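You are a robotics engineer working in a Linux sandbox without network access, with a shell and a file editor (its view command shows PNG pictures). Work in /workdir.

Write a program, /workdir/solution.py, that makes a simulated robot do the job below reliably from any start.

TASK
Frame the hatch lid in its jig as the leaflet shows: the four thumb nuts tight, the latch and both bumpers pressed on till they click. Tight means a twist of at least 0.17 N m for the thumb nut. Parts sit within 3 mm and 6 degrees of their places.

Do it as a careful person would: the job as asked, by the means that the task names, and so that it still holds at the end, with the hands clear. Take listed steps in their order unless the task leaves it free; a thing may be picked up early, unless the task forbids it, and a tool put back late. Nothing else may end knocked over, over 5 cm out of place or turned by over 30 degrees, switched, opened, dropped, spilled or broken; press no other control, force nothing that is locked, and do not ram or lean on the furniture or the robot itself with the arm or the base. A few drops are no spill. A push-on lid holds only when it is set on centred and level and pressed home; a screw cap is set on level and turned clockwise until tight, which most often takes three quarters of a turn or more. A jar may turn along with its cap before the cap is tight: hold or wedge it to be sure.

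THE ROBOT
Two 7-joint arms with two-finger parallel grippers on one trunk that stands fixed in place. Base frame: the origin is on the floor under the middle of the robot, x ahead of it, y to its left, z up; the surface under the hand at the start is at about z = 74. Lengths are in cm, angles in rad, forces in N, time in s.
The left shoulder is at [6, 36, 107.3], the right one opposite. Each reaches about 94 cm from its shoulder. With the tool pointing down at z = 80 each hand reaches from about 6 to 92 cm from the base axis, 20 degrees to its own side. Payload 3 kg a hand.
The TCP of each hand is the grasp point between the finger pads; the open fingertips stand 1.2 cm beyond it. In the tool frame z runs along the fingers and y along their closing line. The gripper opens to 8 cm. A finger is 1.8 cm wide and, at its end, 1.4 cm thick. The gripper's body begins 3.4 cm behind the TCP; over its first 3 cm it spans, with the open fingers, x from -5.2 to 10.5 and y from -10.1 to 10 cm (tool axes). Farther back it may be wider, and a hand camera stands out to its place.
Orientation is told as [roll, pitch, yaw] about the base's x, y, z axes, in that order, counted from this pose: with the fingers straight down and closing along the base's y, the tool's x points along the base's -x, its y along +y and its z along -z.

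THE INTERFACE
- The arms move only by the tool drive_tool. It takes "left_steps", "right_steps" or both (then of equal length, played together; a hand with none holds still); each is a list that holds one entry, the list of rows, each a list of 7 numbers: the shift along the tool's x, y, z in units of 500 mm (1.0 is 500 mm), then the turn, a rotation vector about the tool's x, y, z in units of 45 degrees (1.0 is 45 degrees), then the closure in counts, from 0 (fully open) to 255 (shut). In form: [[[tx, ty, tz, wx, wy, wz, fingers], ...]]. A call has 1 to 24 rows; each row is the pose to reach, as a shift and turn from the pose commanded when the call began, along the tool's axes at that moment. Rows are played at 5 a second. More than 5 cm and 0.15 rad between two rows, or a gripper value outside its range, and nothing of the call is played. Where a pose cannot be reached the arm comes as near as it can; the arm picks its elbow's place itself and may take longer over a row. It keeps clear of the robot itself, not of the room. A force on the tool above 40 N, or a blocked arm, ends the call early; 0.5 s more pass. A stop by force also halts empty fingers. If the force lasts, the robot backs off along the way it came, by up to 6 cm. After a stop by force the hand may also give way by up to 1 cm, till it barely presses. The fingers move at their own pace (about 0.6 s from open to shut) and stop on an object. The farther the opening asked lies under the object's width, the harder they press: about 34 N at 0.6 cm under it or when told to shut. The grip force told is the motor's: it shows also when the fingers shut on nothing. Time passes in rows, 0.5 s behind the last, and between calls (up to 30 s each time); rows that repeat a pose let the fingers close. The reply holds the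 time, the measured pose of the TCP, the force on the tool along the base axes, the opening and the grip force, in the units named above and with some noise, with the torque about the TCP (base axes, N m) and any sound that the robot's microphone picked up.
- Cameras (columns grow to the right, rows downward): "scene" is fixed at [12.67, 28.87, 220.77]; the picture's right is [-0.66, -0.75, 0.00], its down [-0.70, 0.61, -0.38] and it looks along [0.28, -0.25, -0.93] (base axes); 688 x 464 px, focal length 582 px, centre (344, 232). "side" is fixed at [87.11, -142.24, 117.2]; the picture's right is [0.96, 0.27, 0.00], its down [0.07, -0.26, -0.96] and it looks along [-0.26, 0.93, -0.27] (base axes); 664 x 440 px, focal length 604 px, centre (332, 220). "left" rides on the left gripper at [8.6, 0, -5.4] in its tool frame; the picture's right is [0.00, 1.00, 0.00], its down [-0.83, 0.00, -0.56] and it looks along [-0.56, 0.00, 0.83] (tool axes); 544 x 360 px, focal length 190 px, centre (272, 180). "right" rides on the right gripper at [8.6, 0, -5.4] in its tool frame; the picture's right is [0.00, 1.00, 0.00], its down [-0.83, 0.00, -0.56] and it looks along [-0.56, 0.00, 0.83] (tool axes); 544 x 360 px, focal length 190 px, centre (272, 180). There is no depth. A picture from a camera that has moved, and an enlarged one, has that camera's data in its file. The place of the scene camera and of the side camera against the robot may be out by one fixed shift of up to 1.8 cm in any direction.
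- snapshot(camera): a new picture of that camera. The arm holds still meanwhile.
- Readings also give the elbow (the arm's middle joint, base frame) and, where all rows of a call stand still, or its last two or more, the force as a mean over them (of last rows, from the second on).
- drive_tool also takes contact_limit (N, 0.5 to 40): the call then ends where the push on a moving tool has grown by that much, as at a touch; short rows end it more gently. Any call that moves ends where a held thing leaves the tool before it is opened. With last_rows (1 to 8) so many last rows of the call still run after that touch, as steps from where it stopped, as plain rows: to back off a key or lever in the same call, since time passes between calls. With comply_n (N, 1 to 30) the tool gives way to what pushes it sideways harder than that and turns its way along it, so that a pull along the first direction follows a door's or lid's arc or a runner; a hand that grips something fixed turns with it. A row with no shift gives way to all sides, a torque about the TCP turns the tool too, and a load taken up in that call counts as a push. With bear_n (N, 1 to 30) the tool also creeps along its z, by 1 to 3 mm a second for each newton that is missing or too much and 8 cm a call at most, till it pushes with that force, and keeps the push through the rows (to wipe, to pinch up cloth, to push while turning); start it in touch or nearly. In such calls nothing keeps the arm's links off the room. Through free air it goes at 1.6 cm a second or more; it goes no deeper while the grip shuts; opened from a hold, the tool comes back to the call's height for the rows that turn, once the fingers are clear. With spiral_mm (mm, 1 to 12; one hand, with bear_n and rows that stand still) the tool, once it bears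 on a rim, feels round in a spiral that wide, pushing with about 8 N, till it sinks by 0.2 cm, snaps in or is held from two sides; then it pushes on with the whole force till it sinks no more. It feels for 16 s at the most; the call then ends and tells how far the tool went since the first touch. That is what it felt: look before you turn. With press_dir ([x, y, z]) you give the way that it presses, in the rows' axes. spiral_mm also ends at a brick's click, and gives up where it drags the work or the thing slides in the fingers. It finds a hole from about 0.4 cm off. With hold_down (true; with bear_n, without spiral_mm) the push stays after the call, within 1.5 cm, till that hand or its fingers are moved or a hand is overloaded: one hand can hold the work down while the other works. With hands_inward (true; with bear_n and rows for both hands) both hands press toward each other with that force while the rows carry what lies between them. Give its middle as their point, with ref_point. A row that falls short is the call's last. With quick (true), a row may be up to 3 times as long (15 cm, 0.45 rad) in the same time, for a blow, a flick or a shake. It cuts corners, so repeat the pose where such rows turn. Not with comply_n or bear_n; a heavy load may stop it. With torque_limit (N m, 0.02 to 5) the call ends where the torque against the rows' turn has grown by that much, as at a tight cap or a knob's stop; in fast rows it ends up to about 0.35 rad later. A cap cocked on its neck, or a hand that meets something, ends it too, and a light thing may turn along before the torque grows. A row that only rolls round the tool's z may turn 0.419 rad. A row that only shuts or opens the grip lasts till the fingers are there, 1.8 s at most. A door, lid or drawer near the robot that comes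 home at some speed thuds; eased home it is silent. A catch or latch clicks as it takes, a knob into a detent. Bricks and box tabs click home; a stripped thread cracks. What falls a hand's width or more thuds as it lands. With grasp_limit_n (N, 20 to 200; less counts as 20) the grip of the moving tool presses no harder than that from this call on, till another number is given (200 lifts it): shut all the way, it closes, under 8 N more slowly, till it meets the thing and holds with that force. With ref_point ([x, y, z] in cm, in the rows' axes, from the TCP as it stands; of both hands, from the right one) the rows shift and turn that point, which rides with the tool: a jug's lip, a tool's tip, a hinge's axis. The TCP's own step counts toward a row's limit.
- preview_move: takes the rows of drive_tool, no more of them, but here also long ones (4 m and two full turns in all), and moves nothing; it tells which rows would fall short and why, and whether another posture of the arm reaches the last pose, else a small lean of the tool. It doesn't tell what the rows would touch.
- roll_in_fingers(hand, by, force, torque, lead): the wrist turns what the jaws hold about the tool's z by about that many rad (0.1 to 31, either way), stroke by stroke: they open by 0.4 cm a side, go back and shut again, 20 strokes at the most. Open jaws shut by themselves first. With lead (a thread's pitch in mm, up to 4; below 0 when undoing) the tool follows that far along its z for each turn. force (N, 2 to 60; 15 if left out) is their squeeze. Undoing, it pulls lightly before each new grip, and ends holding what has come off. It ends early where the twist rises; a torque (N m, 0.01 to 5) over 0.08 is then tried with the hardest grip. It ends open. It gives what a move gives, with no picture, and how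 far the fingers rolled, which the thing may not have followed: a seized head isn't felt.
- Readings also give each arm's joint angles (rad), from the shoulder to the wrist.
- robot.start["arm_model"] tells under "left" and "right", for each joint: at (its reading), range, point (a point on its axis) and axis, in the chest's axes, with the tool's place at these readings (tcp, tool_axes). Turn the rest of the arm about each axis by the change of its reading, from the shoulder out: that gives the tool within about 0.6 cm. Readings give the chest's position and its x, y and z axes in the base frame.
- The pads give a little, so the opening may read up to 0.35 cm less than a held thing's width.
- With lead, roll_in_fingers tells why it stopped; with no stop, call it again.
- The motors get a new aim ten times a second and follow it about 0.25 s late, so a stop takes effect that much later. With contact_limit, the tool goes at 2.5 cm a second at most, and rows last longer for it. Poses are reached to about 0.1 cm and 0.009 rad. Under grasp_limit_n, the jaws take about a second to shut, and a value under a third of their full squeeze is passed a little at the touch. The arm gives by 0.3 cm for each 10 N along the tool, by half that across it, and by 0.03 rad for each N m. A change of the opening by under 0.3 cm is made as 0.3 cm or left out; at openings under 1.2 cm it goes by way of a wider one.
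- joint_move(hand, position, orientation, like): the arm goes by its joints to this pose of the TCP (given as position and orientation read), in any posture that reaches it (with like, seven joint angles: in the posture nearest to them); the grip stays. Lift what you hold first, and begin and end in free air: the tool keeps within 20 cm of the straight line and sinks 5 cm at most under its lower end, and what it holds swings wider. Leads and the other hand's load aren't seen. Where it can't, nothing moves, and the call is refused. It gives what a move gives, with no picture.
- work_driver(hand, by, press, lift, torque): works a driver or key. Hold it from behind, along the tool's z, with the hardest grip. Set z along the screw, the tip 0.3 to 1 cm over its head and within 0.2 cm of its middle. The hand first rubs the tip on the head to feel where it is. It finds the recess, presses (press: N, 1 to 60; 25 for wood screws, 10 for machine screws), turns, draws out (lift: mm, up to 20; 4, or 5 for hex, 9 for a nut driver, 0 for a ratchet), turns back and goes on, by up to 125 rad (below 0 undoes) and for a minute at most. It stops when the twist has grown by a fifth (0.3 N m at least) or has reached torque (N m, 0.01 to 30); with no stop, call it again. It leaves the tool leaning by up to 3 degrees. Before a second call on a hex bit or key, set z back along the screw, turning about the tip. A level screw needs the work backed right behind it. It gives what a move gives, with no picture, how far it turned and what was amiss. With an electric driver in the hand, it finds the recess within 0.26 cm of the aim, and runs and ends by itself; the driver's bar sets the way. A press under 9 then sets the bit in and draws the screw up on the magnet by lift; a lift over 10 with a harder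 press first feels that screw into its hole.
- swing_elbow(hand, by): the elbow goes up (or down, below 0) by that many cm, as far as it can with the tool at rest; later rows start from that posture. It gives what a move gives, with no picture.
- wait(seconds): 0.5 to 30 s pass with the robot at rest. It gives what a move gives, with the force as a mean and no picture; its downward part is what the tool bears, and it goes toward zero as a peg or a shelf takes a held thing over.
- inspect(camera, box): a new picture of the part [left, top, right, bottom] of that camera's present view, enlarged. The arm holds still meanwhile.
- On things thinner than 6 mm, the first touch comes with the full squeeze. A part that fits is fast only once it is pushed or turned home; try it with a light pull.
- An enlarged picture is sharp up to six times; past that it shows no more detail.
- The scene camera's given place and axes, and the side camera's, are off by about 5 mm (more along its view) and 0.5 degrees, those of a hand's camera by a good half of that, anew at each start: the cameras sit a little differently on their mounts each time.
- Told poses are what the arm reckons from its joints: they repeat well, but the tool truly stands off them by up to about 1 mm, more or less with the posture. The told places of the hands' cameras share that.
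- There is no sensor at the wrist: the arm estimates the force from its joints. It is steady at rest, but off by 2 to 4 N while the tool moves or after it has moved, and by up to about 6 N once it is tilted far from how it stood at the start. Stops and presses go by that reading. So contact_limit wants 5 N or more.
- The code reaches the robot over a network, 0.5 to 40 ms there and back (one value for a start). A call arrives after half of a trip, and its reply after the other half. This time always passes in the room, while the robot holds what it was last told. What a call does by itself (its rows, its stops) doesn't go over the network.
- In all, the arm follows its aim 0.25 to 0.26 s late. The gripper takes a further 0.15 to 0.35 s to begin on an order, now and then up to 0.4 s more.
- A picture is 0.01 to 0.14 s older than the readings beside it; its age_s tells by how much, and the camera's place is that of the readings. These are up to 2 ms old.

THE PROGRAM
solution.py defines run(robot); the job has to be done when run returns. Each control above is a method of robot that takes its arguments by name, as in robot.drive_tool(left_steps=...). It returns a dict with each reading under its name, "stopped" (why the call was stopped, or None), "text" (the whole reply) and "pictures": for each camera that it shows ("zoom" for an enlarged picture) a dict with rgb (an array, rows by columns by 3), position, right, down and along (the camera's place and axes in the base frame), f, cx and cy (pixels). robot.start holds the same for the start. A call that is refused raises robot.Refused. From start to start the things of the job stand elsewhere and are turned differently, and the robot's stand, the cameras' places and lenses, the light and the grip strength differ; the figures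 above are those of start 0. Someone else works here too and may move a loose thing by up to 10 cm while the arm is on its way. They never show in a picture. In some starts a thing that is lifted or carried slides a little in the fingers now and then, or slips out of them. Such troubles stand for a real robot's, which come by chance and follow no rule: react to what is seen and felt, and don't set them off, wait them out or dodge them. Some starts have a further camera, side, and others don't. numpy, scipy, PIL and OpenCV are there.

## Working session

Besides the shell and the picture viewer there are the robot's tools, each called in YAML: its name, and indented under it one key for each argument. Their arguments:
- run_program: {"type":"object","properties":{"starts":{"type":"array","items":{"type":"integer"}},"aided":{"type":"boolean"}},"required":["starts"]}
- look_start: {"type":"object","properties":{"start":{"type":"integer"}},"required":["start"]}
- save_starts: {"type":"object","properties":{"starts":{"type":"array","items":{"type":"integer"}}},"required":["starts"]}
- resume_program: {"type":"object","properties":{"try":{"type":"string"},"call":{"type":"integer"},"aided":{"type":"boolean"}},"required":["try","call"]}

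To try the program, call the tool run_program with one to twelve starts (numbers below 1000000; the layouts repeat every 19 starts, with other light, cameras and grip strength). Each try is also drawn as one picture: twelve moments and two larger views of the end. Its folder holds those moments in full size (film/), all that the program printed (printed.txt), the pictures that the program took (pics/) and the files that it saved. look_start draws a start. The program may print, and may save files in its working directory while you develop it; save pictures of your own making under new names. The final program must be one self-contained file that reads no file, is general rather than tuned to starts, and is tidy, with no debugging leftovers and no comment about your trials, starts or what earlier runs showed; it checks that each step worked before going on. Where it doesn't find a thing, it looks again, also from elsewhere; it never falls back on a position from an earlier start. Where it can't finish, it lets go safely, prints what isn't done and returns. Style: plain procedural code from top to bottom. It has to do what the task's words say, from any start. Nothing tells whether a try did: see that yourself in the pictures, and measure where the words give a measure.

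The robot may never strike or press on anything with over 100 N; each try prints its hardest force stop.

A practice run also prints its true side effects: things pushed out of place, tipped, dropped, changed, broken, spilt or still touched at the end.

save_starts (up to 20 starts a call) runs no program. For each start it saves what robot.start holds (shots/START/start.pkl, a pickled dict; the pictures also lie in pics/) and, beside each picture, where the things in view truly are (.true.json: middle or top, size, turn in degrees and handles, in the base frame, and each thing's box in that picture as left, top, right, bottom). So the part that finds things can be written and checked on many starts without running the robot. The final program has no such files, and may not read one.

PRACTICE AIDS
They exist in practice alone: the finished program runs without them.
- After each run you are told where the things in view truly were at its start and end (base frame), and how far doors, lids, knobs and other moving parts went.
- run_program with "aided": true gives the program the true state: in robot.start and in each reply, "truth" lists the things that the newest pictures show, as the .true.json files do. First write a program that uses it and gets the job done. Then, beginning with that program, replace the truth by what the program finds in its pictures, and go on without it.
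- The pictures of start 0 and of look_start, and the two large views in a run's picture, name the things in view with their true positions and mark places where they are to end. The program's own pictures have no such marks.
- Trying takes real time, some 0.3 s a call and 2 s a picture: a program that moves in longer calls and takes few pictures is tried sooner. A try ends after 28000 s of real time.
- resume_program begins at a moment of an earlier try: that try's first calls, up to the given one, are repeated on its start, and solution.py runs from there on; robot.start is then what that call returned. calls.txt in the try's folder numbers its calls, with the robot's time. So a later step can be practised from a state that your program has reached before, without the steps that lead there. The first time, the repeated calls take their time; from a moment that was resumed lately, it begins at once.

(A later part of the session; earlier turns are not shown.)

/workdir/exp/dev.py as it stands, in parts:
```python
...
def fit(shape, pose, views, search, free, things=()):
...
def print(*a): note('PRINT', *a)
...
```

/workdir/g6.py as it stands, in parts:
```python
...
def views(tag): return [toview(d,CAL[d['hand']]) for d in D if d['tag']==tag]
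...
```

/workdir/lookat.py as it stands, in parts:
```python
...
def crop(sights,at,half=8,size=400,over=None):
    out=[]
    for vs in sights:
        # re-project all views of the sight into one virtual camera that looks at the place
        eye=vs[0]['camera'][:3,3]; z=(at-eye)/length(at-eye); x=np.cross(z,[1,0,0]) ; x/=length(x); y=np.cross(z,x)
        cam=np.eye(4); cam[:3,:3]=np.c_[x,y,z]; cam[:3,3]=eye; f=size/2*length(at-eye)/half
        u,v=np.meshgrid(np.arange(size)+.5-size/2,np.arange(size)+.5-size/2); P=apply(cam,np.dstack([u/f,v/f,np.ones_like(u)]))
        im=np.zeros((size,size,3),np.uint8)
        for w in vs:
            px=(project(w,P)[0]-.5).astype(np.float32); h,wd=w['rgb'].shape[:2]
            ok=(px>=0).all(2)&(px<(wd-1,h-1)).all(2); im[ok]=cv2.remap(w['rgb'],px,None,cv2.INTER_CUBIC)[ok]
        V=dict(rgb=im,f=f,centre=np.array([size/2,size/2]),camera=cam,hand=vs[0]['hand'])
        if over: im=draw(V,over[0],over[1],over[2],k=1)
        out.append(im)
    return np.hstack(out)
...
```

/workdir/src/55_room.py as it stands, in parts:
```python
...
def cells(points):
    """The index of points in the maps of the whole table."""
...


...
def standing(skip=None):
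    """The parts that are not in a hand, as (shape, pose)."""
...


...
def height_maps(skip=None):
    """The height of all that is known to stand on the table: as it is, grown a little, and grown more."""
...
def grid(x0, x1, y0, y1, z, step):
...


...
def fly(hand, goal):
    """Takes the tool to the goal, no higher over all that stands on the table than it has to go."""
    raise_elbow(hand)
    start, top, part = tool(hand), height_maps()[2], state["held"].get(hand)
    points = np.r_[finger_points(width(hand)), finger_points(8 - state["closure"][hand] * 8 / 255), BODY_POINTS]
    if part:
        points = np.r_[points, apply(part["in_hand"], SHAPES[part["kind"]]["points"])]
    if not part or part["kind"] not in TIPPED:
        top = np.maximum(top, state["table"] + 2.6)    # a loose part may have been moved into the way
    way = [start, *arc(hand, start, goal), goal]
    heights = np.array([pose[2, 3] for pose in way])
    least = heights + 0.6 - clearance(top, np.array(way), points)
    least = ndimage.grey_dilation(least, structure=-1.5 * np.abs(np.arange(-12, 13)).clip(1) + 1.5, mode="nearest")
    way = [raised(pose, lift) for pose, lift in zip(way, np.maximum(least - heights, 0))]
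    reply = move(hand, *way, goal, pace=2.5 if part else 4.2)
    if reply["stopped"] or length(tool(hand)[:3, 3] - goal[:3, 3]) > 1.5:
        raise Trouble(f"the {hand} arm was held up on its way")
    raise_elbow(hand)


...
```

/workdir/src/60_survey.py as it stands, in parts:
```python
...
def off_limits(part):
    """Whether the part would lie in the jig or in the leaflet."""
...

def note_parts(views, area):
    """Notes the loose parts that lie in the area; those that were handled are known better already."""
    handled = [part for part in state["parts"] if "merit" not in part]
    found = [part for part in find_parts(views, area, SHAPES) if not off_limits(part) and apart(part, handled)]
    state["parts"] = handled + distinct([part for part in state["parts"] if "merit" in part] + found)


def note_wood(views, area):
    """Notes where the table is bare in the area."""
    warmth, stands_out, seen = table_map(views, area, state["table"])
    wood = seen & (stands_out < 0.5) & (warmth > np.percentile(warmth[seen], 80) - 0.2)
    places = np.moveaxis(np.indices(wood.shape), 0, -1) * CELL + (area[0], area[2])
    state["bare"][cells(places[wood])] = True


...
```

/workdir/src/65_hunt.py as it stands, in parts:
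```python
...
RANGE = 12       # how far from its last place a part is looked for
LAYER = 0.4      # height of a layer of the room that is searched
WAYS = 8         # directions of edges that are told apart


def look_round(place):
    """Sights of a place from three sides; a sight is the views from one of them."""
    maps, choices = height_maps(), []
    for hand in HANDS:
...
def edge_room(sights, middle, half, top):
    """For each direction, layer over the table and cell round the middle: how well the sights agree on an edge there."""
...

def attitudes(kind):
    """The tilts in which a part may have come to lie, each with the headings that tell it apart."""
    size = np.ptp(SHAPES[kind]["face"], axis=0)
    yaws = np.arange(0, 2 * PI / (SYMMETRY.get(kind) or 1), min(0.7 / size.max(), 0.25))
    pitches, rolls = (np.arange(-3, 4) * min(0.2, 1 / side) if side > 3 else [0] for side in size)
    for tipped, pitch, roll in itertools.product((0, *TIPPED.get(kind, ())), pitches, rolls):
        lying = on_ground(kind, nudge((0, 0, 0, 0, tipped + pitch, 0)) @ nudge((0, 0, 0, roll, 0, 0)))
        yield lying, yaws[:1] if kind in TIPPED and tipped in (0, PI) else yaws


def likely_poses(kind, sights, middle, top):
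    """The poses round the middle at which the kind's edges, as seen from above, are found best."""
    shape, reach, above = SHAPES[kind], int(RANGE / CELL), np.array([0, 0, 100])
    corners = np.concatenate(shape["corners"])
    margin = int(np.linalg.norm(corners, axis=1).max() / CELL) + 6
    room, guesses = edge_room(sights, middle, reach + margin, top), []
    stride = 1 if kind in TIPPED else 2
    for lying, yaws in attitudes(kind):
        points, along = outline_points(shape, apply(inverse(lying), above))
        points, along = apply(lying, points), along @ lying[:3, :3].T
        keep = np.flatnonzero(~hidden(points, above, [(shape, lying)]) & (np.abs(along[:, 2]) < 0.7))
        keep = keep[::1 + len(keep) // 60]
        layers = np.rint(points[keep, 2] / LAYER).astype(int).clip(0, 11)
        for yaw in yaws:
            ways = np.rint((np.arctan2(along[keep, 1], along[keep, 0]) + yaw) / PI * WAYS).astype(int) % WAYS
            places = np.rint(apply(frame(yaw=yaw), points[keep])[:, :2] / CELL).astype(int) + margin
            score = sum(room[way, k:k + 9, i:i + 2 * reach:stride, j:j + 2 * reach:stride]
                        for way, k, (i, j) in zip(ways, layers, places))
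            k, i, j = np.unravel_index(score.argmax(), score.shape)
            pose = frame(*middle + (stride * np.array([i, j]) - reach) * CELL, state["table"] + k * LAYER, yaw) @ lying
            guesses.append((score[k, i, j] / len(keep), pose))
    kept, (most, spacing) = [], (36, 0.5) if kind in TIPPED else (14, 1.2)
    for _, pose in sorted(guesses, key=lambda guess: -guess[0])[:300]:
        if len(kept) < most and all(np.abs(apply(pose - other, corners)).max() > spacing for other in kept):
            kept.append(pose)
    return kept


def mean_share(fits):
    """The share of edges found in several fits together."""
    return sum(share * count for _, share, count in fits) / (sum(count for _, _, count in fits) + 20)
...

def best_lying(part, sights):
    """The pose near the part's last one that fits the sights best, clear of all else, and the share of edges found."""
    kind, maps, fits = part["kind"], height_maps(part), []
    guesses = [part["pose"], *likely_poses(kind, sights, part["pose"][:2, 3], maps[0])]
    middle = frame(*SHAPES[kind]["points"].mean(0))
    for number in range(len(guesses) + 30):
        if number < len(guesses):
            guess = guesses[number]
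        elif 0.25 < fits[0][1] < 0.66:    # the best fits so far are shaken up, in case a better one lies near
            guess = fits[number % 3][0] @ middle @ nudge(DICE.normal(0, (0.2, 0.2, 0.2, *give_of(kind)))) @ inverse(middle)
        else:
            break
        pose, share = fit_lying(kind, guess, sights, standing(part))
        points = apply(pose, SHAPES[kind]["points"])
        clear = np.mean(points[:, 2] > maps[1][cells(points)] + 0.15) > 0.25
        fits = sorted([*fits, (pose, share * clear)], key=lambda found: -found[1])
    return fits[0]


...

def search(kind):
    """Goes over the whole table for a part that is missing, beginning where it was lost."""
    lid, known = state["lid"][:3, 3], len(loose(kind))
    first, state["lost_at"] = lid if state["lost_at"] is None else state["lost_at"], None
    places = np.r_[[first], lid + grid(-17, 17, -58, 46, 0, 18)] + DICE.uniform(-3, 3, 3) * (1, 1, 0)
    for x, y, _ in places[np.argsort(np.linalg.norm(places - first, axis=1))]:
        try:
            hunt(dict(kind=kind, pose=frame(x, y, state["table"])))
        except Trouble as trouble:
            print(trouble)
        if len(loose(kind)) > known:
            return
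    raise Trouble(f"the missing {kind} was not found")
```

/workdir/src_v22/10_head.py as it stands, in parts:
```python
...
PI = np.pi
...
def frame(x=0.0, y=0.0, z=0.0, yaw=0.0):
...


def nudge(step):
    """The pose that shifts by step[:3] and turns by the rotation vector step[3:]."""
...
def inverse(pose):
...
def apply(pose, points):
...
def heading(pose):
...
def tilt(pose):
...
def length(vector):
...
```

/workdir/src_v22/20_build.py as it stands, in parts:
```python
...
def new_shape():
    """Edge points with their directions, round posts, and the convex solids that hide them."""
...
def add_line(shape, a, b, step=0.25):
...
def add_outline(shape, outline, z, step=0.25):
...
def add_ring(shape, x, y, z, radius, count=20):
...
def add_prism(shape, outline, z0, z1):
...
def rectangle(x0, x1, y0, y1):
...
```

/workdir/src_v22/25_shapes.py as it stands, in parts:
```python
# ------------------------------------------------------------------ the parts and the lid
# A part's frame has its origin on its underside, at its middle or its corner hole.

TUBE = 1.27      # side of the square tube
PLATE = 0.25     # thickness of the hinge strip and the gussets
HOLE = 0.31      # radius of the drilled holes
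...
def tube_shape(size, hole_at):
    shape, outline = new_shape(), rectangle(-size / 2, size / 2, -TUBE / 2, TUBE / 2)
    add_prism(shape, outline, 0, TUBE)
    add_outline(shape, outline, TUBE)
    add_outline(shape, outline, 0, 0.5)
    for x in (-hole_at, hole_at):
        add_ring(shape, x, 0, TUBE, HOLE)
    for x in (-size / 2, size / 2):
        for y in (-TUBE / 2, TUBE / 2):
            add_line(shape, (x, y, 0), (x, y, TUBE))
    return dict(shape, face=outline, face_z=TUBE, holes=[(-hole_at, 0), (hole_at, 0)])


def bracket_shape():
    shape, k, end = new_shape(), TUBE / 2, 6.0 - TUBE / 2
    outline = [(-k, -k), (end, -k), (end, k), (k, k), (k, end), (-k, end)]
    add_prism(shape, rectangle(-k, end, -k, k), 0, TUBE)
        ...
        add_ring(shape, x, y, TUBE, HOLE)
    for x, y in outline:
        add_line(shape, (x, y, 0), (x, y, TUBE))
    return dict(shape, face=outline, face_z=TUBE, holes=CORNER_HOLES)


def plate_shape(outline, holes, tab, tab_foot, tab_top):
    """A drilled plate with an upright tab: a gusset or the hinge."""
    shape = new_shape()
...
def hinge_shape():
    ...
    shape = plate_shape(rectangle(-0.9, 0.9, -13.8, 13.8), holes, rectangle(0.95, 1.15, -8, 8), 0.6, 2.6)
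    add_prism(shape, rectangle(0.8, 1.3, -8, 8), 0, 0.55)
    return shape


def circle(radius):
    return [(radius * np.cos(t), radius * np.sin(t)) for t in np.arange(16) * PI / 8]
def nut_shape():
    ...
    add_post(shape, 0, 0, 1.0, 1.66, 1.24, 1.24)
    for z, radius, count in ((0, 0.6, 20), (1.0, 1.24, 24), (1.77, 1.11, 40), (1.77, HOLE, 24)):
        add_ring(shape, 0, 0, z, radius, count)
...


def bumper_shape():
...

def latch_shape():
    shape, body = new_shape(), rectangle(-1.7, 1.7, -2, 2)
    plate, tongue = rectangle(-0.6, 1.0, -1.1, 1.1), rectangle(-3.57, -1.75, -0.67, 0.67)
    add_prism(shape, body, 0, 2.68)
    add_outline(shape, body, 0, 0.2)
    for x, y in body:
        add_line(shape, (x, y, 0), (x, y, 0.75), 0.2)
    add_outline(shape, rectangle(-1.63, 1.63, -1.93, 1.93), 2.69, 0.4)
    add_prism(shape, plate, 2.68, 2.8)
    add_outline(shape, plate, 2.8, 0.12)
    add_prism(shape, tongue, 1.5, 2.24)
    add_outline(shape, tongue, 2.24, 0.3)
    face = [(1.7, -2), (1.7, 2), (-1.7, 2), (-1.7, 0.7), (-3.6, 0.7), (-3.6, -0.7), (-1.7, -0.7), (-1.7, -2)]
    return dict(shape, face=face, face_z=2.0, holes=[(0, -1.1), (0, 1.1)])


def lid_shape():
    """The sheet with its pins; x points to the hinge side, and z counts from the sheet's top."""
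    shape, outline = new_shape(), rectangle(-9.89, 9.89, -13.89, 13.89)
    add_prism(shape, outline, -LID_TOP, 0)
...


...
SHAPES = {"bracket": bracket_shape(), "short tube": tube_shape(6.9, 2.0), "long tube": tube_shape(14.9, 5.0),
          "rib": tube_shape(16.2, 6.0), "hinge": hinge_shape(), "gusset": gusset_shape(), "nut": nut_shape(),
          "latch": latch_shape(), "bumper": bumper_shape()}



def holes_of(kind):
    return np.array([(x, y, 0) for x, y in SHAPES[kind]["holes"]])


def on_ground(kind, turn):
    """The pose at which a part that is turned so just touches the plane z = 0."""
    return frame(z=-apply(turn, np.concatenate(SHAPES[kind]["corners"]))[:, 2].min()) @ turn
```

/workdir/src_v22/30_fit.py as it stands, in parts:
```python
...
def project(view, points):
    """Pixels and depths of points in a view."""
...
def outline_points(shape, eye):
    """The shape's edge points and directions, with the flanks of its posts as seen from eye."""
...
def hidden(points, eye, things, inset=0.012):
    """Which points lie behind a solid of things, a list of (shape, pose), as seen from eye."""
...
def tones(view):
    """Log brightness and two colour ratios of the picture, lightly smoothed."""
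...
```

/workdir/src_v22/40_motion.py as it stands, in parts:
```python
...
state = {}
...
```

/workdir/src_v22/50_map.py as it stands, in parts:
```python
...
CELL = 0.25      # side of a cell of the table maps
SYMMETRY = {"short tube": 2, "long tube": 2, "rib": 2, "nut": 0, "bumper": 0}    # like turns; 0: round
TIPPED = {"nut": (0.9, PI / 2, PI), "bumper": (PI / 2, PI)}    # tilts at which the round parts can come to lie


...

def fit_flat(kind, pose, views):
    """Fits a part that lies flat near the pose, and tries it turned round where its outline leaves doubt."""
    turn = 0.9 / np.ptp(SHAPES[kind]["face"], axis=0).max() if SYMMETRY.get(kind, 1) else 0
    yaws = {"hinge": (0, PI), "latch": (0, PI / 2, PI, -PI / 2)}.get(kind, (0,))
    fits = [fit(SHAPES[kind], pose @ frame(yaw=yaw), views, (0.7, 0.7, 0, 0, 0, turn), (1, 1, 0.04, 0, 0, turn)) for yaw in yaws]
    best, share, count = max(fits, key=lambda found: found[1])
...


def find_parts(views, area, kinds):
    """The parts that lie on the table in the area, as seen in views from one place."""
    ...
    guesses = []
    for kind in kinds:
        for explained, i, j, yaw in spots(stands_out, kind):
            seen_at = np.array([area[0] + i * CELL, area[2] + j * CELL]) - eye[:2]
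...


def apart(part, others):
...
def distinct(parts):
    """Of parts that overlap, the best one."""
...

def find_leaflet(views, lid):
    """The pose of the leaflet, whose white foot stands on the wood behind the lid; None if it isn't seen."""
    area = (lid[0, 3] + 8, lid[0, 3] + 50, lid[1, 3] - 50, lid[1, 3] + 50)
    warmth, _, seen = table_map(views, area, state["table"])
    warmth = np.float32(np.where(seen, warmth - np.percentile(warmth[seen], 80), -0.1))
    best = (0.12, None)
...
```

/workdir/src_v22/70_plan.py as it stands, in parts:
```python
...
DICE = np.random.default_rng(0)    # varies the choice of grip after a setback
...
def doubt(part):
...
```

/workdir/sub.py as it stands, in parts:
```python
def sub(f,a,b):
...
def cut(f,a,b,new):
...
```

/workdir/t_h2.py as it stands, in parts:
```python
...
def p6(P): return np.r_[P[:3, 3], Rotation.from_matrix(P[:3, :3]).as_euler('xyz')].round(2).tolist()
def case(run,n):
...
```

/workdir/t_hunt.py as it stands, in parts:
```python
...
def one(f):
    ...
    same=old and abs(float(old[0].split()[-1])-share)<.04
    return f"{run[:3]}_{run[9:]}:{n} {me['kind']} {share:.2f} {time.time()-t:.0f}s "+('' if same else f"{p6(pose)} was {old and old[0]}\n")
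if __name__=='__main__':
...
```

View /tmp/m.png

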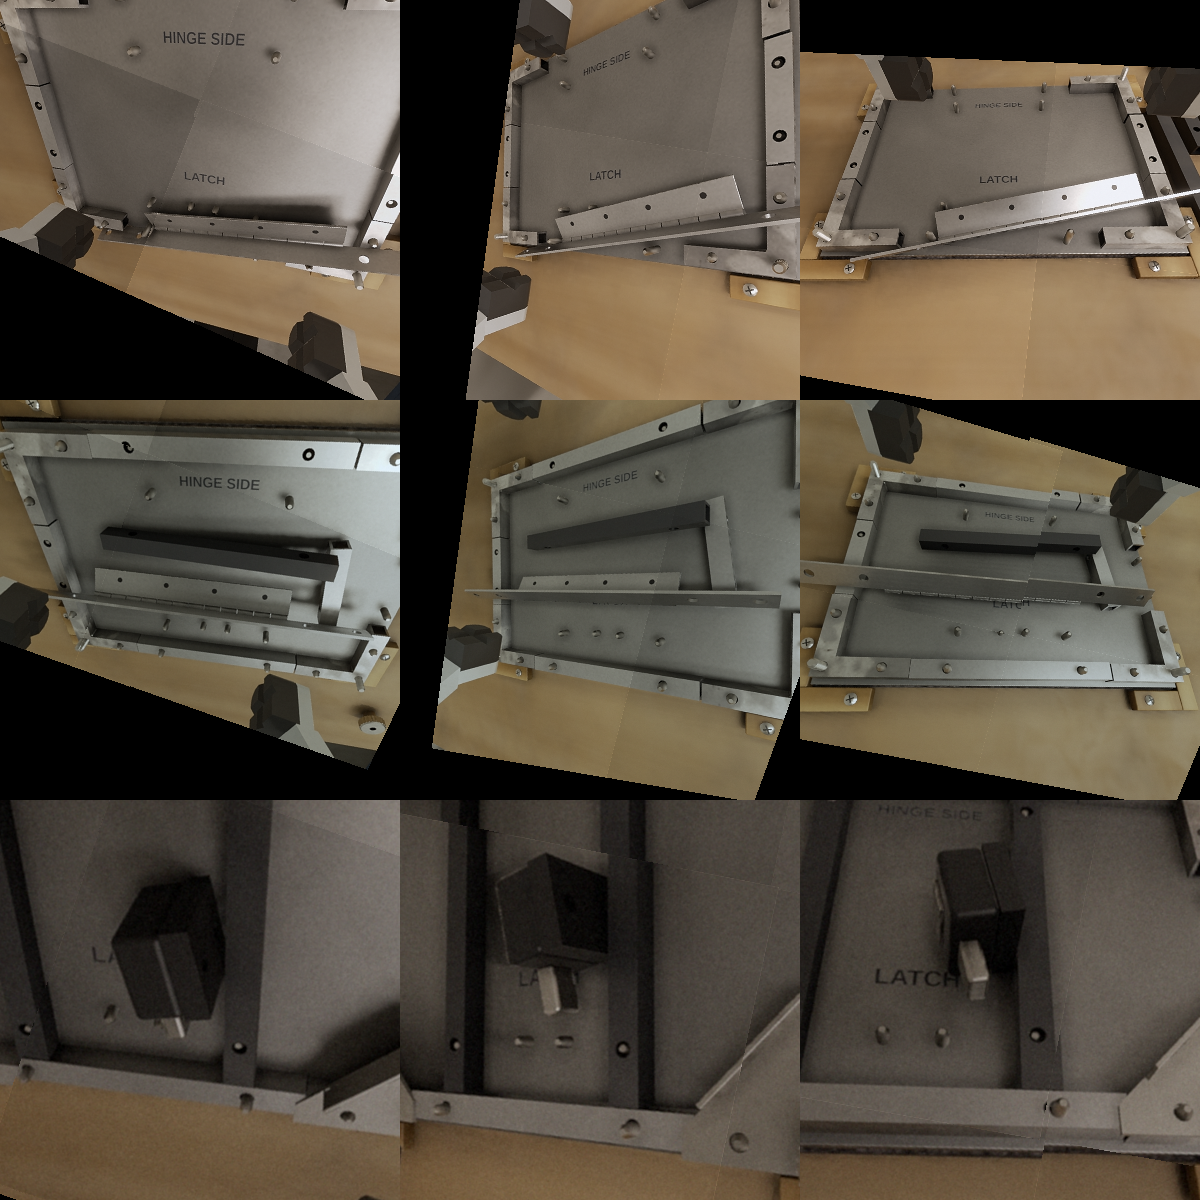

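```bash
cd /workdir && awk -F'[][ ]' '$2>=1775 && $2<=1860' runs/023_start75/log.txt | cut -c1-210 | head -24; echo; awk -F'[][ ]' '$2>=1060 && $2<=1116' runs/023_start84/log.txt | cut -c1-210 | head -20; echo;  awk -F'[][ ]' '$2>=1617 && $2<=1622' runs/023_start84/log.txt | cut -c1-210
```

```text
[1775 5421s] PRINT DROP nut
[1792 5450s] PRINT hunt nut [51.9, -13.5, 78.4] -> [46.06, -14.98, 75.63, -3.01, 0.1, -3.13] 0.6
[1792 5455s] PLAN plan_righting nut [46.06, -14.98, 75.63, -3.01, 0.1, -3.13] right [45.85, -15.02, 75.62, 3.14, -0.5, -0.39]
[1799 5473s]  move put_aside r err [-0.002, -0.045, 0.01, -0.001, 0.002, 0.0] F [1.0, -2.3, -1.2] w 2.32 
[1803 5482s]  move set_down r err [-0.031, 0.004, -0.063, -0.0, -0.001, 0.0] F [1.0, -3.0, -1.4] w 2.32 
[1824 5509s] PRINT hunt nut [40.1, -15.0, 75.8] -> [42.5, -14.75, 75.77, -3.12, 0.01, -3.14] 0.67
[1824 5513s] PLAN plan_righting nut [42.5, -14.75, 75.77, -3.12, 0.01, -3.14] right [42.89, -14.77, 75.62, 3.14, -0.5, 3.14]
[1831 5526s]  move put_aside r err [0.037, -0.02, -0.025, 0.0, -0.002, 0.0] F [1.7, -0.7, 1.9] w 2.32 
[1835 5534s]  move set_down r err [-0.082, -0.006, -0.018, 0.002, 0.003, -0.0] F [1.3, -1.2, -1.9] w 2.32 
[1856 5564s] PRINT hunt nut [40.1, -15.0, 75.9] -> [42.54, -15.15, 75.77, -3.13, -0.0, 3.14] 0.67
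[1856 5570s] PLAN plan_righting nut [42.54, -15.15, 75.77, -3.13, -0.0, 3.14] right [42.09, -14.98, 75.64, 3.14, -0.65, -0.39]

[1072 1444s] PRINT hunt nut [47.2, -15.8, 77.2] -> [49.4, -16.57, 74.49, 0.32, 0.9, 1.0] 0.69
[1072 1447s] PLAN plan_righting nut [49.4, -16.57, 74.49, 0.32, 0.9, 1.0] None None
[1072 1449s] PLAN plan_rake nut [49.4, -16.57, 74.49, 0.32, 0.9, 1.0] right (array([ 46.38, -17.83,  75.67,  -3.  ,   0.14,  -0.36]), array([ 48.9, -16.7,  75.7]))
[1076 1457s]  move push r err [-0.019, -0.014, 0.015, 0.001, 0.001, -0.0] F [1.9, 1.1, 0.1] w 0.0 
[1076 1457s]  settle 0.026 0
[1077 1458s]  move push r err [-0.009, -0.007, -0.038, 0.001, -0.001, 0.0] F [1.3, -1.1, 0.5] w 0.0 
[1078 1460s] CALL drive_tool {'contact_limit': 12} row 11 (right hand): CONTACT {} t 1298.7 [48.6, -16.83, 75.63] F [-2.4, -1.4, -0.5] w 0.0
[1078 1460s]  move push r err [-0.272, 0.247, 0.045, -0.002, -0.003, -0.0] F [-2.4, -1.4, -0.5] w 0.0 STOP
[1079 1460s]  move push r err [0.033, 0.035, -0.071, 0.0, 0.0, 0.0] F [1.0, -0.1, -0.5] w 0.0 
[1095 1487s] PRINT hunt nut [51.6, -15.6, 74.5] -> [50.0, -16.63, 74.51, -0.24, 0.98, 0.49] 0.72
[1095 1489s] PLAN plan_righting nut [50.0, -16.63, 74.51, -0.24, 0.98, 0.49] None None
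[1095 1490s] PLAN plan_rake nut [50.0, -16.63, 74.51, -0.24, 0.98, 0.49] right (array([ 47.46, -18.63,  75.36,   3.14,   0.  ,   3.04]), array([ 48.9, -17.5,  75.4]))
[1097 1495s]  move push r err [0.004, -0.044, 0.029, 0.002, 0.0, 0.0] F [-0.5, -1.2, -1.0] w 0.0 
[1097 1495s]  settle 0.045 0
[1098 1496s]  move push r err [-0.013, -0.012, 0.039, 0.002, 0.0, 0.0] F [-0.7, -0.3, 0.3] w 0.0 
[1099 1496s]  move push r err [0.186, -0.072, 0.029, 0.003, 0.004, -0.002] F [-6.2, -4.5, 0.9] w 0.0 
[1100 1497s]  move push r err [-0.194, 0.078, -0.001, -0.001, -0.004, 0.001] F [0.7, -1.3, -0.5] w 0.0 
[1115 1528s] PRINT hunt nut [51.2, -15.5, 74.5] -> [50.87, -15.82, 74.88, -0.38, 1.18, 1.15] 0.45

[1617 2700s] PRINT hunt bumper [37.4, -5.3, 78.0] -> [40.42, -7.75, 74.94, 0.0, 0.0, -0.0] 0.72
[1617 2715s] PLAN plan_rake bumper [40.42, -7.75, 74.89, 0.0, 0.0, -0.0] right (array([43.53, -8.58, 76.39, -3.14,  0.2 , -1.77]), array([41.2, -7. , 76.4]))
[1620 2721s] fit f1620_244_see_loose d [0.04, 0.074, 0.003, -0.0, -0.0, 0.0] q 0.45 80 1
[1620 2721s] PRINT the bumper is not where it was
```

```bash
cd /workdir && sed -i 's/P=apply(cam,np.dstack(\[u\/f,v\/f,np.ones_like(u)\]))/P=apply(cam,length(at-eye)*np.dstack([u\/f,v\/f,np.ones_like(u)]))/' lookat.py && python3 lookat.py 023_start75:1824:42.5:-15:5 023_start84:1115:50.5:-16:5 023_start73:1150:84.6:-16:5
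```

```text
(no output)
```

View /tmp/m.png

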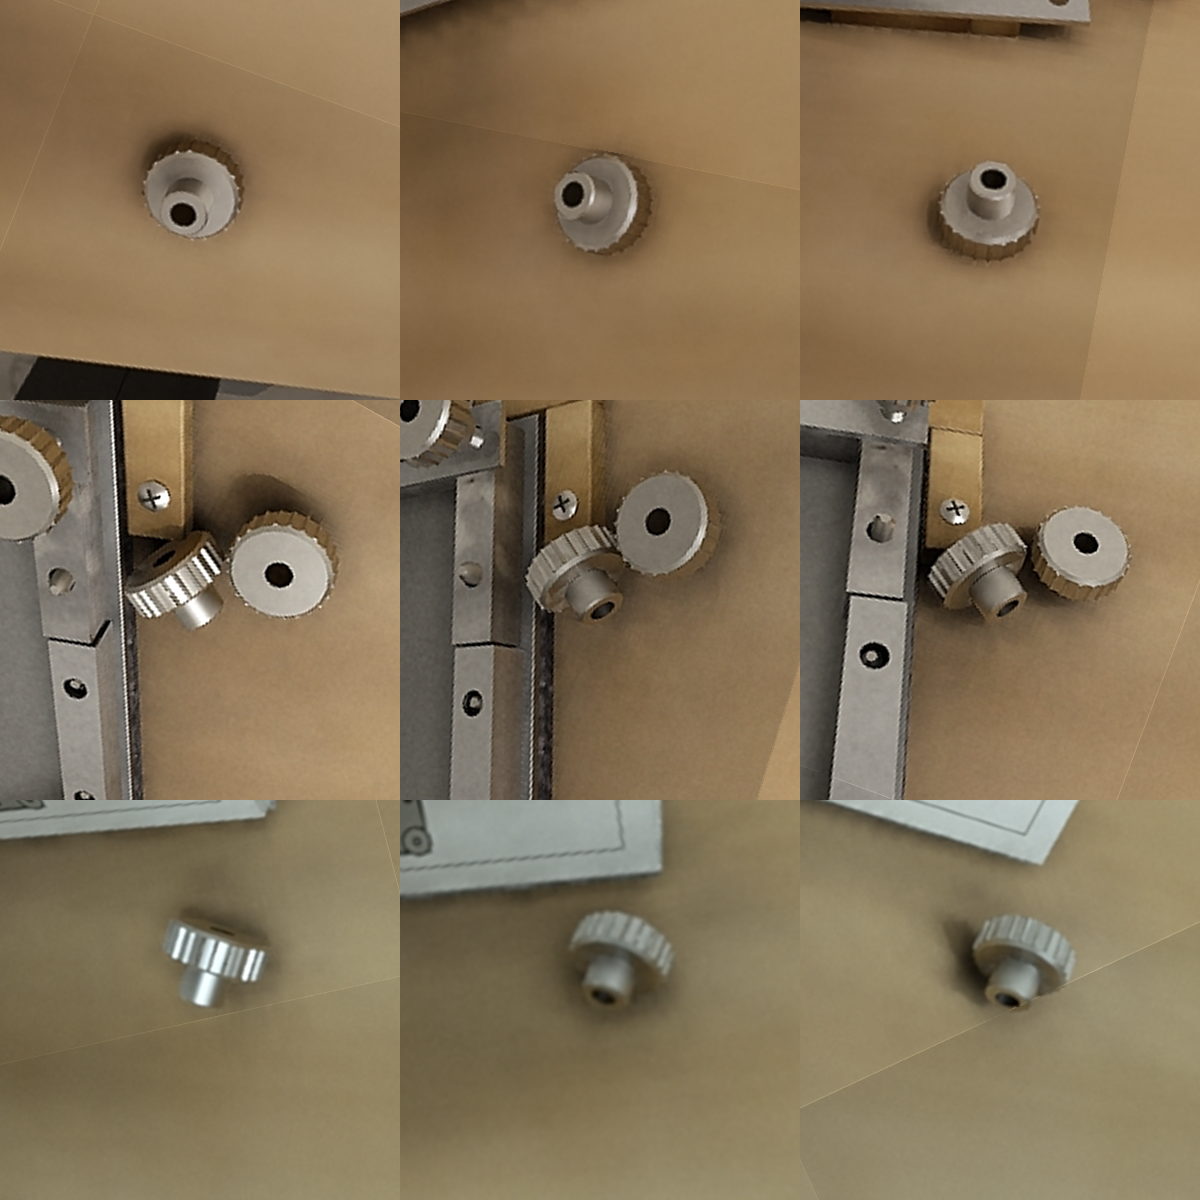

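```bash
cd /workdir && nproc && cp -r src src_v23
python3 lookat.py 023_start75:404:62:-15:10 023_start74:1901:62:9:7 023_start85:1503:60.7:7:5
```

```text
2
```

View /tmp/m.png

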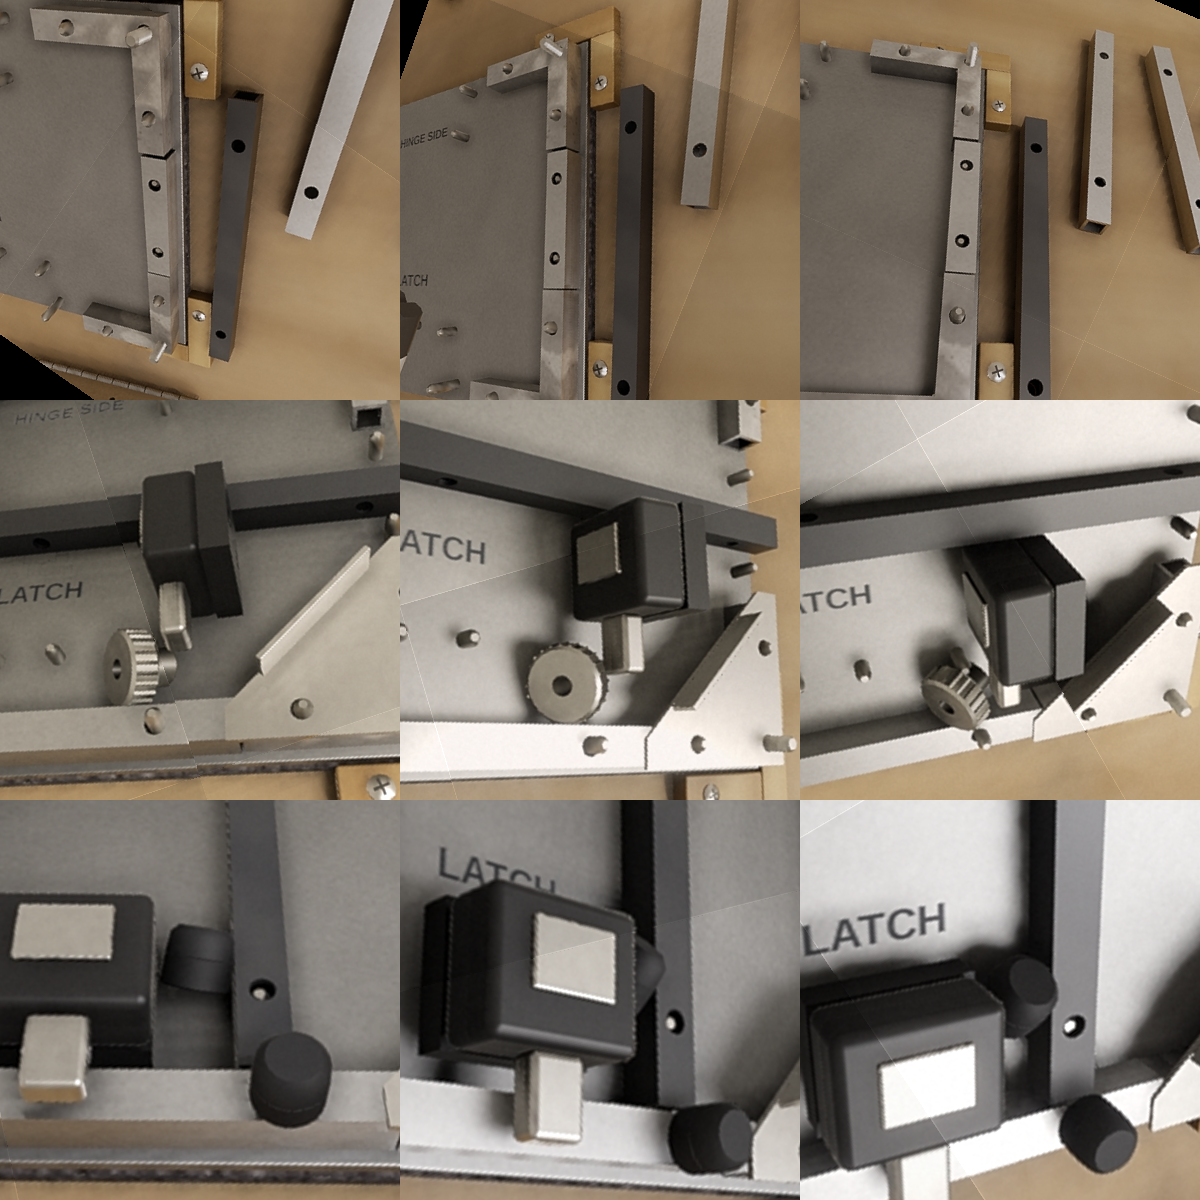

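```bash
cd /workdir && python3 - <<'EOF'
from sub import *
f='src/25_shapes.py'
sub(f,'''# A part's frame has its origin on its underside, at its middle or its corner hole.
''','''# A part's frame has its origin on its underside, at its middle or its corner hole.
# Some parts also have a "rough" model, which fits them however they have fallen.
''')
sub(f,'''    for x in (-hole_at, hole_at):
        add_ring(shape, x, 0, TUBE, HOLE)
    for x in (-size / 2, size / 2):
        for y in (-TUBE / 2, TUBE / 2):
            add_line(shape, (x, y, 0), (x, y, TUBE))
    return dict(shape, face=outline, face_z=TUBE, holes=[(-hole_at, 0), (hole_at, 0)])
''','''    for x, y in outline:
        add_line(shape, (x, y, 0), (x, y, TUBE))
    rough = dict(shape)
    for x in (-hole_at, hole_at):
        add_ring(shape, x, 0, TUBE, HOLE)
    return dict(shape, face=outline, face_z=TUBE, holes=[(-hole_at, 0), (hole_at, 0)], rough=rough)
''')
sub(f,'''    add_prism(shape, rectangle(0.8, 1.3, -8, 8), 0, 0.55)
    return shape
''','''    add_prism(shape, rectangle(0.8, 1.3, -8, 8), 0, 0.55)
    rough = dict(shape)
    add_outline(rough, shape["face"], 0, 0.3)
    return dict(shape, rough=rough)
''')
sub(f,"((0, 0.6, 20), (1.0, 1.24, 24),","((0, HOLE, 20), (0, 0.6, 20), (1.0, 1.24, 24),")
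cut(f,"def latch_shape():","def lid_shape():",'''def latch_shape():
    shape, base, cover = new_shape(), rectangle(-1.7, 1.7, -2, 2), rectangle(-1.63, 1.63, -1.93, 1.93)
    plate, tongue = rectangle(-0.6, 1.0, -1.1, 1.1), rectangle(-3.57, -1.75, -0.67, 0.67)
    for outline, z0, z1 in ((base, 0, 0.75), (cover, 0.75, 2.68), (plate, 2.68, 2.8), (tongue, 1.5, 2.24)):
        add_prism(shape, outline, z0, z1)
    for outline, z, step in ((base, 0, 0.2), (cover, 2.69, 0.4), (plate, 2.8, 0.12), (tongue, 2.24, 0.3)):
        add_outline(shape, outline, z, step)
    for x, y in base:
        add_line(shape, (x, y, 0), (x, y, 0.75), 0.2)
    rough = dict(shape)
    add_outline(rough, base, 0.75)
    add_outline(rough, tongue, 1.5)
    for x, y in cover:
        add_line(rough, (x, y, 0.9), (x, y, 2.5), 0.3)
    face = [(1.7, -2), (1.7, 2), (-1.7, 2), (-1.7, 0.7), (-3.6, 0.7), (-3.6, -0.7), (-1.7, -0.7), (-1.7, -2)]
    return dict(shape, face=face, face_z=2.0, holes=[(0, -1.1), (0, 1.1)], rough=rough)


''')
sub(f,'''          "latch": latch_shape(), "bumper": bumper_shape()}



def holes_of(kind):''','''          "latch": latch_shape(), "bumper": bumper_shape()}
ROUGH = {kind: shape.get("rough", shape) for kind, shape in SHAPES.items()}
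TUBES, ROUND = ("short tube", "long tube", "rib"), ("nut", "bumper")


def corners_of(kind):
    return np.concatenate(SHAPES[kind]["corners"])


def holes_of(kind):''')
sub(f,'apply(turn, np.concatenate(SHAPES[kind]["corners"]))[:, 2].min()','apply(turn, corners_of(kind))[:, 2].min()')
f='src/50_map.py'
sub(f,'''TIPPED = {"nut": (0.9, PI / 2, PI), "bumper": (PI / 2, PI)}    # tilts at which the round parts can come to lie
''','')
sub(f,'''def fit_flat(kind, pose, views):
    """Fits a part that lies flat near the pose, and tries it turned round where its outline leaves doubt."""''','''def fit_flat(kind, pose, views, shapes=SHAPES):
    """Fits a part that lies flat near the pose, and tries it turned round where its outline leaves doubt."""''')
sub(f,'fits = [fit(SHAPES[kind], pose @ frame(yaw=yaw), views,','fits = [fit(shapes[kind], pose @ frame(yaw=yaw), views,')
sub(f,'''[:2]



def find_leaflet''','''[:2]


def find_leaflet''')
sub('src/55_room.py','part["kind"] not in TIPPED','part["kind"] not in ROUND')
f='src/60_survey.py'
cut(f,'def note_parts(views, area):','def note_wood','''def note_parts(found):
    """Notes parts that were found flat on the table; those that were handled are known better already."""
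    handled = [part for part in state["parts"] if "merit" not in part]
    found = [part for part in found if not off_limits(part) and apart(part, handled)]
    state["parts"] = handled + distinct([part for part in state["parts"] if "merit" in part] + found)


''')
sub(f,"        note_parts(views, area)\n","        note_parts(find_parts(views, area))\n")
f='src/50_map.py'
sub(f,"def find_parts(views, area, kinds):","def find_parts(views, area):")
sub(f,"    for kind in kinds:\n","    for kind in SHAPES:\n")
f='src/65_hunt.py'
sub(f,'''WAYS = 8         # directions of edges that are told apart
''','''WAYS = 8         # directions of edges that are told apart
# The turns about its x and y at which a part that has fallen over comes to lie.
FALLEN = {"nut": [(0, 0.9), (0, PI / 2), (0, PI)], "bumper": [(0, 0.8), (0, PI / 2), (0, PI)],
          "hinge": [(0, -0.5), (0, 0.5), (0, 1.15), (0, PI / 2)],
          "latch": [(PI / 2, 0), (-PI / 2, 0), (0, PI / 2), (0, -1.1), (0, PI)], **{kind: [(PI / 4, 0)] for kind in TUBES}}
''')
cut(f,'def attitudes(kind):','def search(kind):','''def attitudes(kind):
    """The tilts in which a part may have come to lie, each with the headings that tell it apart."""
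    size = np.ptp(SHAPES[kind]["face"], axis=0)
    yaws = np.arange(0, 2 * PI / (SYMMETRY.get(kind) or 1), min(0.7 / size.max(), 0.25))
    for fallen in ((0, 0), *FALLEN.get(kind, ())):
        ticks = np.arange(-2, 3, 2) if any(fallen) else np.arange(-3, 4)
        for pitch, roll in itertools.product(*(ticks * min(0.2, 1 / side) if side > 3 else [0] for side in size)):
            lying = on_ground(kind, nudge((0, 0, 0, roll, pitch, 0)) @ nudge((0, 0, 0, *fallen, 0)))
            yield lying, yaws[:1] if kind in ROUND and fallen[1] in (0, PI) else yaws


def likely_poses(kind, sights, middle, top):
    """The poses round the middle at which the kind's edges, as seen from above, are found best."""
    shape, corners, reach, above = ROUGH[kind], corners_of(kind), int(RANGE / CELL), np.array([0, 0, 100])
    margin = int(np.linalg.norm(corners, axis=1).max() / CELL) + 6
    room, guesses = edge_room(sights, middle, reach + margin, top), []
    stride = 1 if kind in ROUND else 2
    for lying, yaws in attitudes(kind):
        points, along = outline_points(shape, apply(inverse(lying), above))
        points, along = apply(lying, points), along @ lying[:3, :3].T
        keep = np.flatnonzero(~hidden(points, above, [(shape, lying)]) & (np.abs(along[:, 2]) < 0.7))
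        keep = keep[::1 + len(keep) // 60]
        layers = np.rint(points[keep, 2] / LAYER).astype(int).clip(0, 11)
        for yaw in yaws:
            ways = np.rint((np.arctan2(along[keep, 1], along[keep, 0]) + yaw) / PI * WAYS).astype(int) % WAYS
            places = np.rint(apply(frame(yaw=yaw), points[keep])[:, :2] / CELL).astype(int) + margin
            score = sum(room[way, k:k + 9, i:i + 2 * reach:stride, j:j + 2 * reach:stride]
                        for way, k, (i, j) in zip(ways, layers, places))
            k, i, j = np.unravel_index(score.argmax(), score.shape)
            pose = frame(*middle + (stride * np.array([i, j]) - reach) * CELL, state["table"] + k * LAYER, yaw) @ lying
            guesses.append((score[k, i, j] / len(keep), pose))
    kept, (most, spacing) = [], (36, 0.5) if kind in ROUND else (24, 1.2)
    for _, pose in sorted(guesses, key=lambda guess: -guess[0])[:400]:
        if len(kept) < most and all(np.abs(apply(pose - other, corners)).max() > spacing for other in kept):
            kept.append(pose)
    return kept


def give_of(kind):
    """The turns about a part's three axes that move its ends by about 0.3 cm."""
    return 0.6 / np.maximum(np.ptp(SHAPES[kind]["face"], axis=0)[[1, 0, 0]], 2) * (1, 1, kind not in ROUND)


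def seen_at(shape, pose, sights, turns, things):
    """The share of the shape's edges that the sights show at the pose, and their number."""
    fits = [fit(shape, pose, views, (0.12, 0.12, 0.12, 0, 0, 0), (0.05, 0.05, 0.05, *turns / 10), things) for views in sights]
    total = sum(count for _, _, count in fits)
    return sum(share * count for _, share, count in fits) / (total + 20), total


def fit_lying(kind, pose, sights, things):
    """Fits a part near the pose, with all its freedom; gives the pose and the share of its edges that were found."""
    turns = give_of(kind)
    for search in ((0.35, 0.35, 0.35, 0, 0, turns[2]), (0.15, 0.15, 0.15, turns[0], turns[1], 0)):
        pose = fit(ROUGH[kind], pose, sum(sights, []), search, (1, 1, 1, *turns), things)[0]
    if kind in TUBES:
        roll = np.rint(np.arctan2(pose[2, 1], pose[2, 2]) / (PI / 2)) * PI / 2
        pose = pose @ nudge((0, 0, TUBE / 2, -roll, 0, 0)) @ frame(z=-TUBE / 2)
    return pose, seen_at(ROUGH[kind], pose, sights, turns, things)[0]


def holes_aside(kind, pose, sights):
    """Whether a tube lies with its holes to the side, so that no spots show along its top."""
    contrasts = [0.0]
    for view, (x, _) in itertools.product(sum(sights, []), SHAPES[kind]["holes"]):
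        points = apply(pose, grid(x - 0.9, x + 0.9, 0, 0, TUBE, 0.08))
        pixel = project(view, points)[0].astype(int)
        inside = (pixel >= 0).all() and (pixel < view["rgb"].shape[1::-1]).all()
        if inside and not hidden(points, view["camera"][:3, 3], view["hand"]).any():
            tone = tones(view)[pixel[:, 1], pixel[:, 0]]
            contrasts.append(np.linalg.norm(tone - np.median(tone, axis=0), axis=1).max())
    return np.mean(contrasts) < 0.4


def credit(kind, pose, maps):
    """How far a pose is to be believed: not if it is buried, less if nothing bears it, and more on the open table."""
    points = apply(pose, np.r_[ROUGH[kind]["points"], corners_of(kind)])
    over = [points[:, 2] - top[cells(points)] for top in maps]
    if np.mean(over[1] > 0.15) < 0.25 or maps[0][cells(points)].max() > state["table"] + 6:
        return 0.0
    feet, middle = np.float32(points[over[1] < 0.3, :2]), points[:, :2].mean(0)
    if not len(feet) or cv2.pointPolygonTest(cv2.convexHull(feet), tuple(middle), True) < -0.5 or np.mean(over[0] < -0.3) > 0.15:
        return 0.7
    return 1.2 if maps[2][cells(points)].max() < state["table"] + 0.05 else 1.0


def best_lying(part, sights, guesses):
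    """The pose near the part's last one that fits the sights best, and how well."""
    kind, maps, fits = part["kind"], height_maps(part), []
    guesses = [part["pose"], *guesses, *likely_poses(kind, sights, part["pose"][:2, 3], maps[0])]
    middle = frame(*SHAPES[kind]["points"].mean(0))
    for number in range(len(guesses) + 30):
        if number < len(guesses):
            guess = guesses[number]
        elif 0.25 < fits[0][1] < 0.7:    # the best fits so far are shaken up, in case a better one lies near
            guess = fits[number % 3][0] @ middle @ nudge(DICE.normal(0, (0.2, 0.2, 0.2, *give_of(kind)))) @ inverse(middle)
        else:
            break
        pose, share = fit_lying(kind, guess, sights, standing(part))
        fits = sorted([*fits, (pose, share * credit(kind, pose, maps))], key=lambda found: -found[1])
    return fits[0]


def has_gone(part, sights):
    """Whether the sights show the place of a loose part, but not the part."""
    share, count = seen_at(ROUGH[part["kind"]], part["pose"], sights, give_of(part["kind"]), standing(part))
    return share < 0.42 and count > len(ROUGH[part["kind"]]["points"])


def identify(part, sights):
    """Brings what is known of the part and of its neighbours up to date; tells whether the part was found."""
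    kind, (x, y) = part["kind"], part["pose"][:2, 3]
    state["parts"] = [other for other in state["parts"] if other is not part]
    state["parts"] = [other for other in state["parts"] if "slot" in other or not has_gone(other, sights)]
    flat = find_parts(max(sights, key=lambda views: views[0]["camera"][2, 3]), (x - 15, x + 15, y - 15, y + 15))
    note_parts([other for other in flat if other["kind"] != kind and other["share"] > 0.62])
    pose, share = best_lying(part, sights, [other["pose"] for other in flat if other["kind"] == kind])
    found = share > (0.58 if kind in TUBES else 0.52)
    if found:
        part.update(share=max(share, 0.55), aside=kind in TUBES and holes_aside(kind, pose, sights), pose=pose)
        part.pop("merit", None)
        for floor in (state["table"], state["lid"][2, 3]):
            if np.abs(apply(pose, holes_of(kind))[:, 2] - floor).max() < 0.35 and tilt(pose) < 0.15:
                part["pose"] = frame(*pose[:2, 3], floor, heading(pose))
        state["parts"].append(part)
    note_parts([other for other in flat if other["share"] > 0.5])
    return found


def hunt(part):
    """Looks for a part round its last place, however it lies there; forgets it if it isn't found."""
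    return identify(part, look_round(np.r_[part["pose"][:2, 3], state["table"] + 1]))


''')
EOF
grep -n "TIPPED\|ROUND" src/70* src/80* src/90* | cut -c1-150
cat > t_id.py <<'EOF'
# usage: t_id.py RUN:N ... -> identify() offline
from t_h2 import *
import lookat
_bl=best_lying; R={}
def best_lying2(part,sights,g):
    R['out']=_bl(part,sights,g); R['maps']=height_maps(part); return R['out']
identify.__globals__['best_lying']=best_lying2
for a in sys.argv[1:]:
    run,n=a.split(':'); run=run if '_' in run else '023_start'+run; part,sights=case(run,int(n)); t=time.time()
    before=[(p['kind'],p6(p['pose'])[:2]) for p in state['parts']]
    ok=identify(part,sights); pose,share=R['out']
    after=[(p['kind'],p6(p['pose'])[:2]) for p in state['parts'] if p is not part]
    diff=lambda A,B:[x for x in A if not any(x[0]==y[0] and length(np.subtract(x[1],y[1]))<.7 for y in B)]
    print(a,part['kind'],'OK' if ok else '--',p6(pose),round(share,2),'cr',credit(part['kind'],pose,R['maps']),'aside' if ok and part.get('aside') else '',*(['gone',diff(before,after)] if diff(before,after) else []),*(['new',diff(after,before)] if diff(after,before) else []),f'{time.time()-t:.0f}s',flush=True)
EOF
```

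```text
src/70_plan.py:7:ROUND = [(0, 0, yaw, 0) for yaw in np.arange(8) * PI / 8]
src/70_plan.py:16:    "nut": (2.48, 0.65, ROUND),
src/70_plan.py:18:    "bumper": (1.69, 0.35, ROUND)}
src/80_handle.py:30:    if kind in TIPPED:
src/80_handle.py:61:    return (np.abs(off) < (0.35, 0.35, high)).all() and tilt(pose) < 0.1 + 0.1 * (kind in TIPPED)
src/80_handle.py:69:    slack = 0 if kind in TIPPED else 0.15
src/80_handle.py:78:    return part["kind"] in TIPPED and tilt(part["pose"]) > 0.15
src/80_handle.py:127:    for tipped in np.arange(0, PI if kind in TIPPED else 0.1, 0.15) if rests else ():
src/80_handle.py:187:            if kind in TIPPED or see_held(hand) and lies_at(kind, tool(hand) @ part["in_hand"], goal, rest + 0.35):
```

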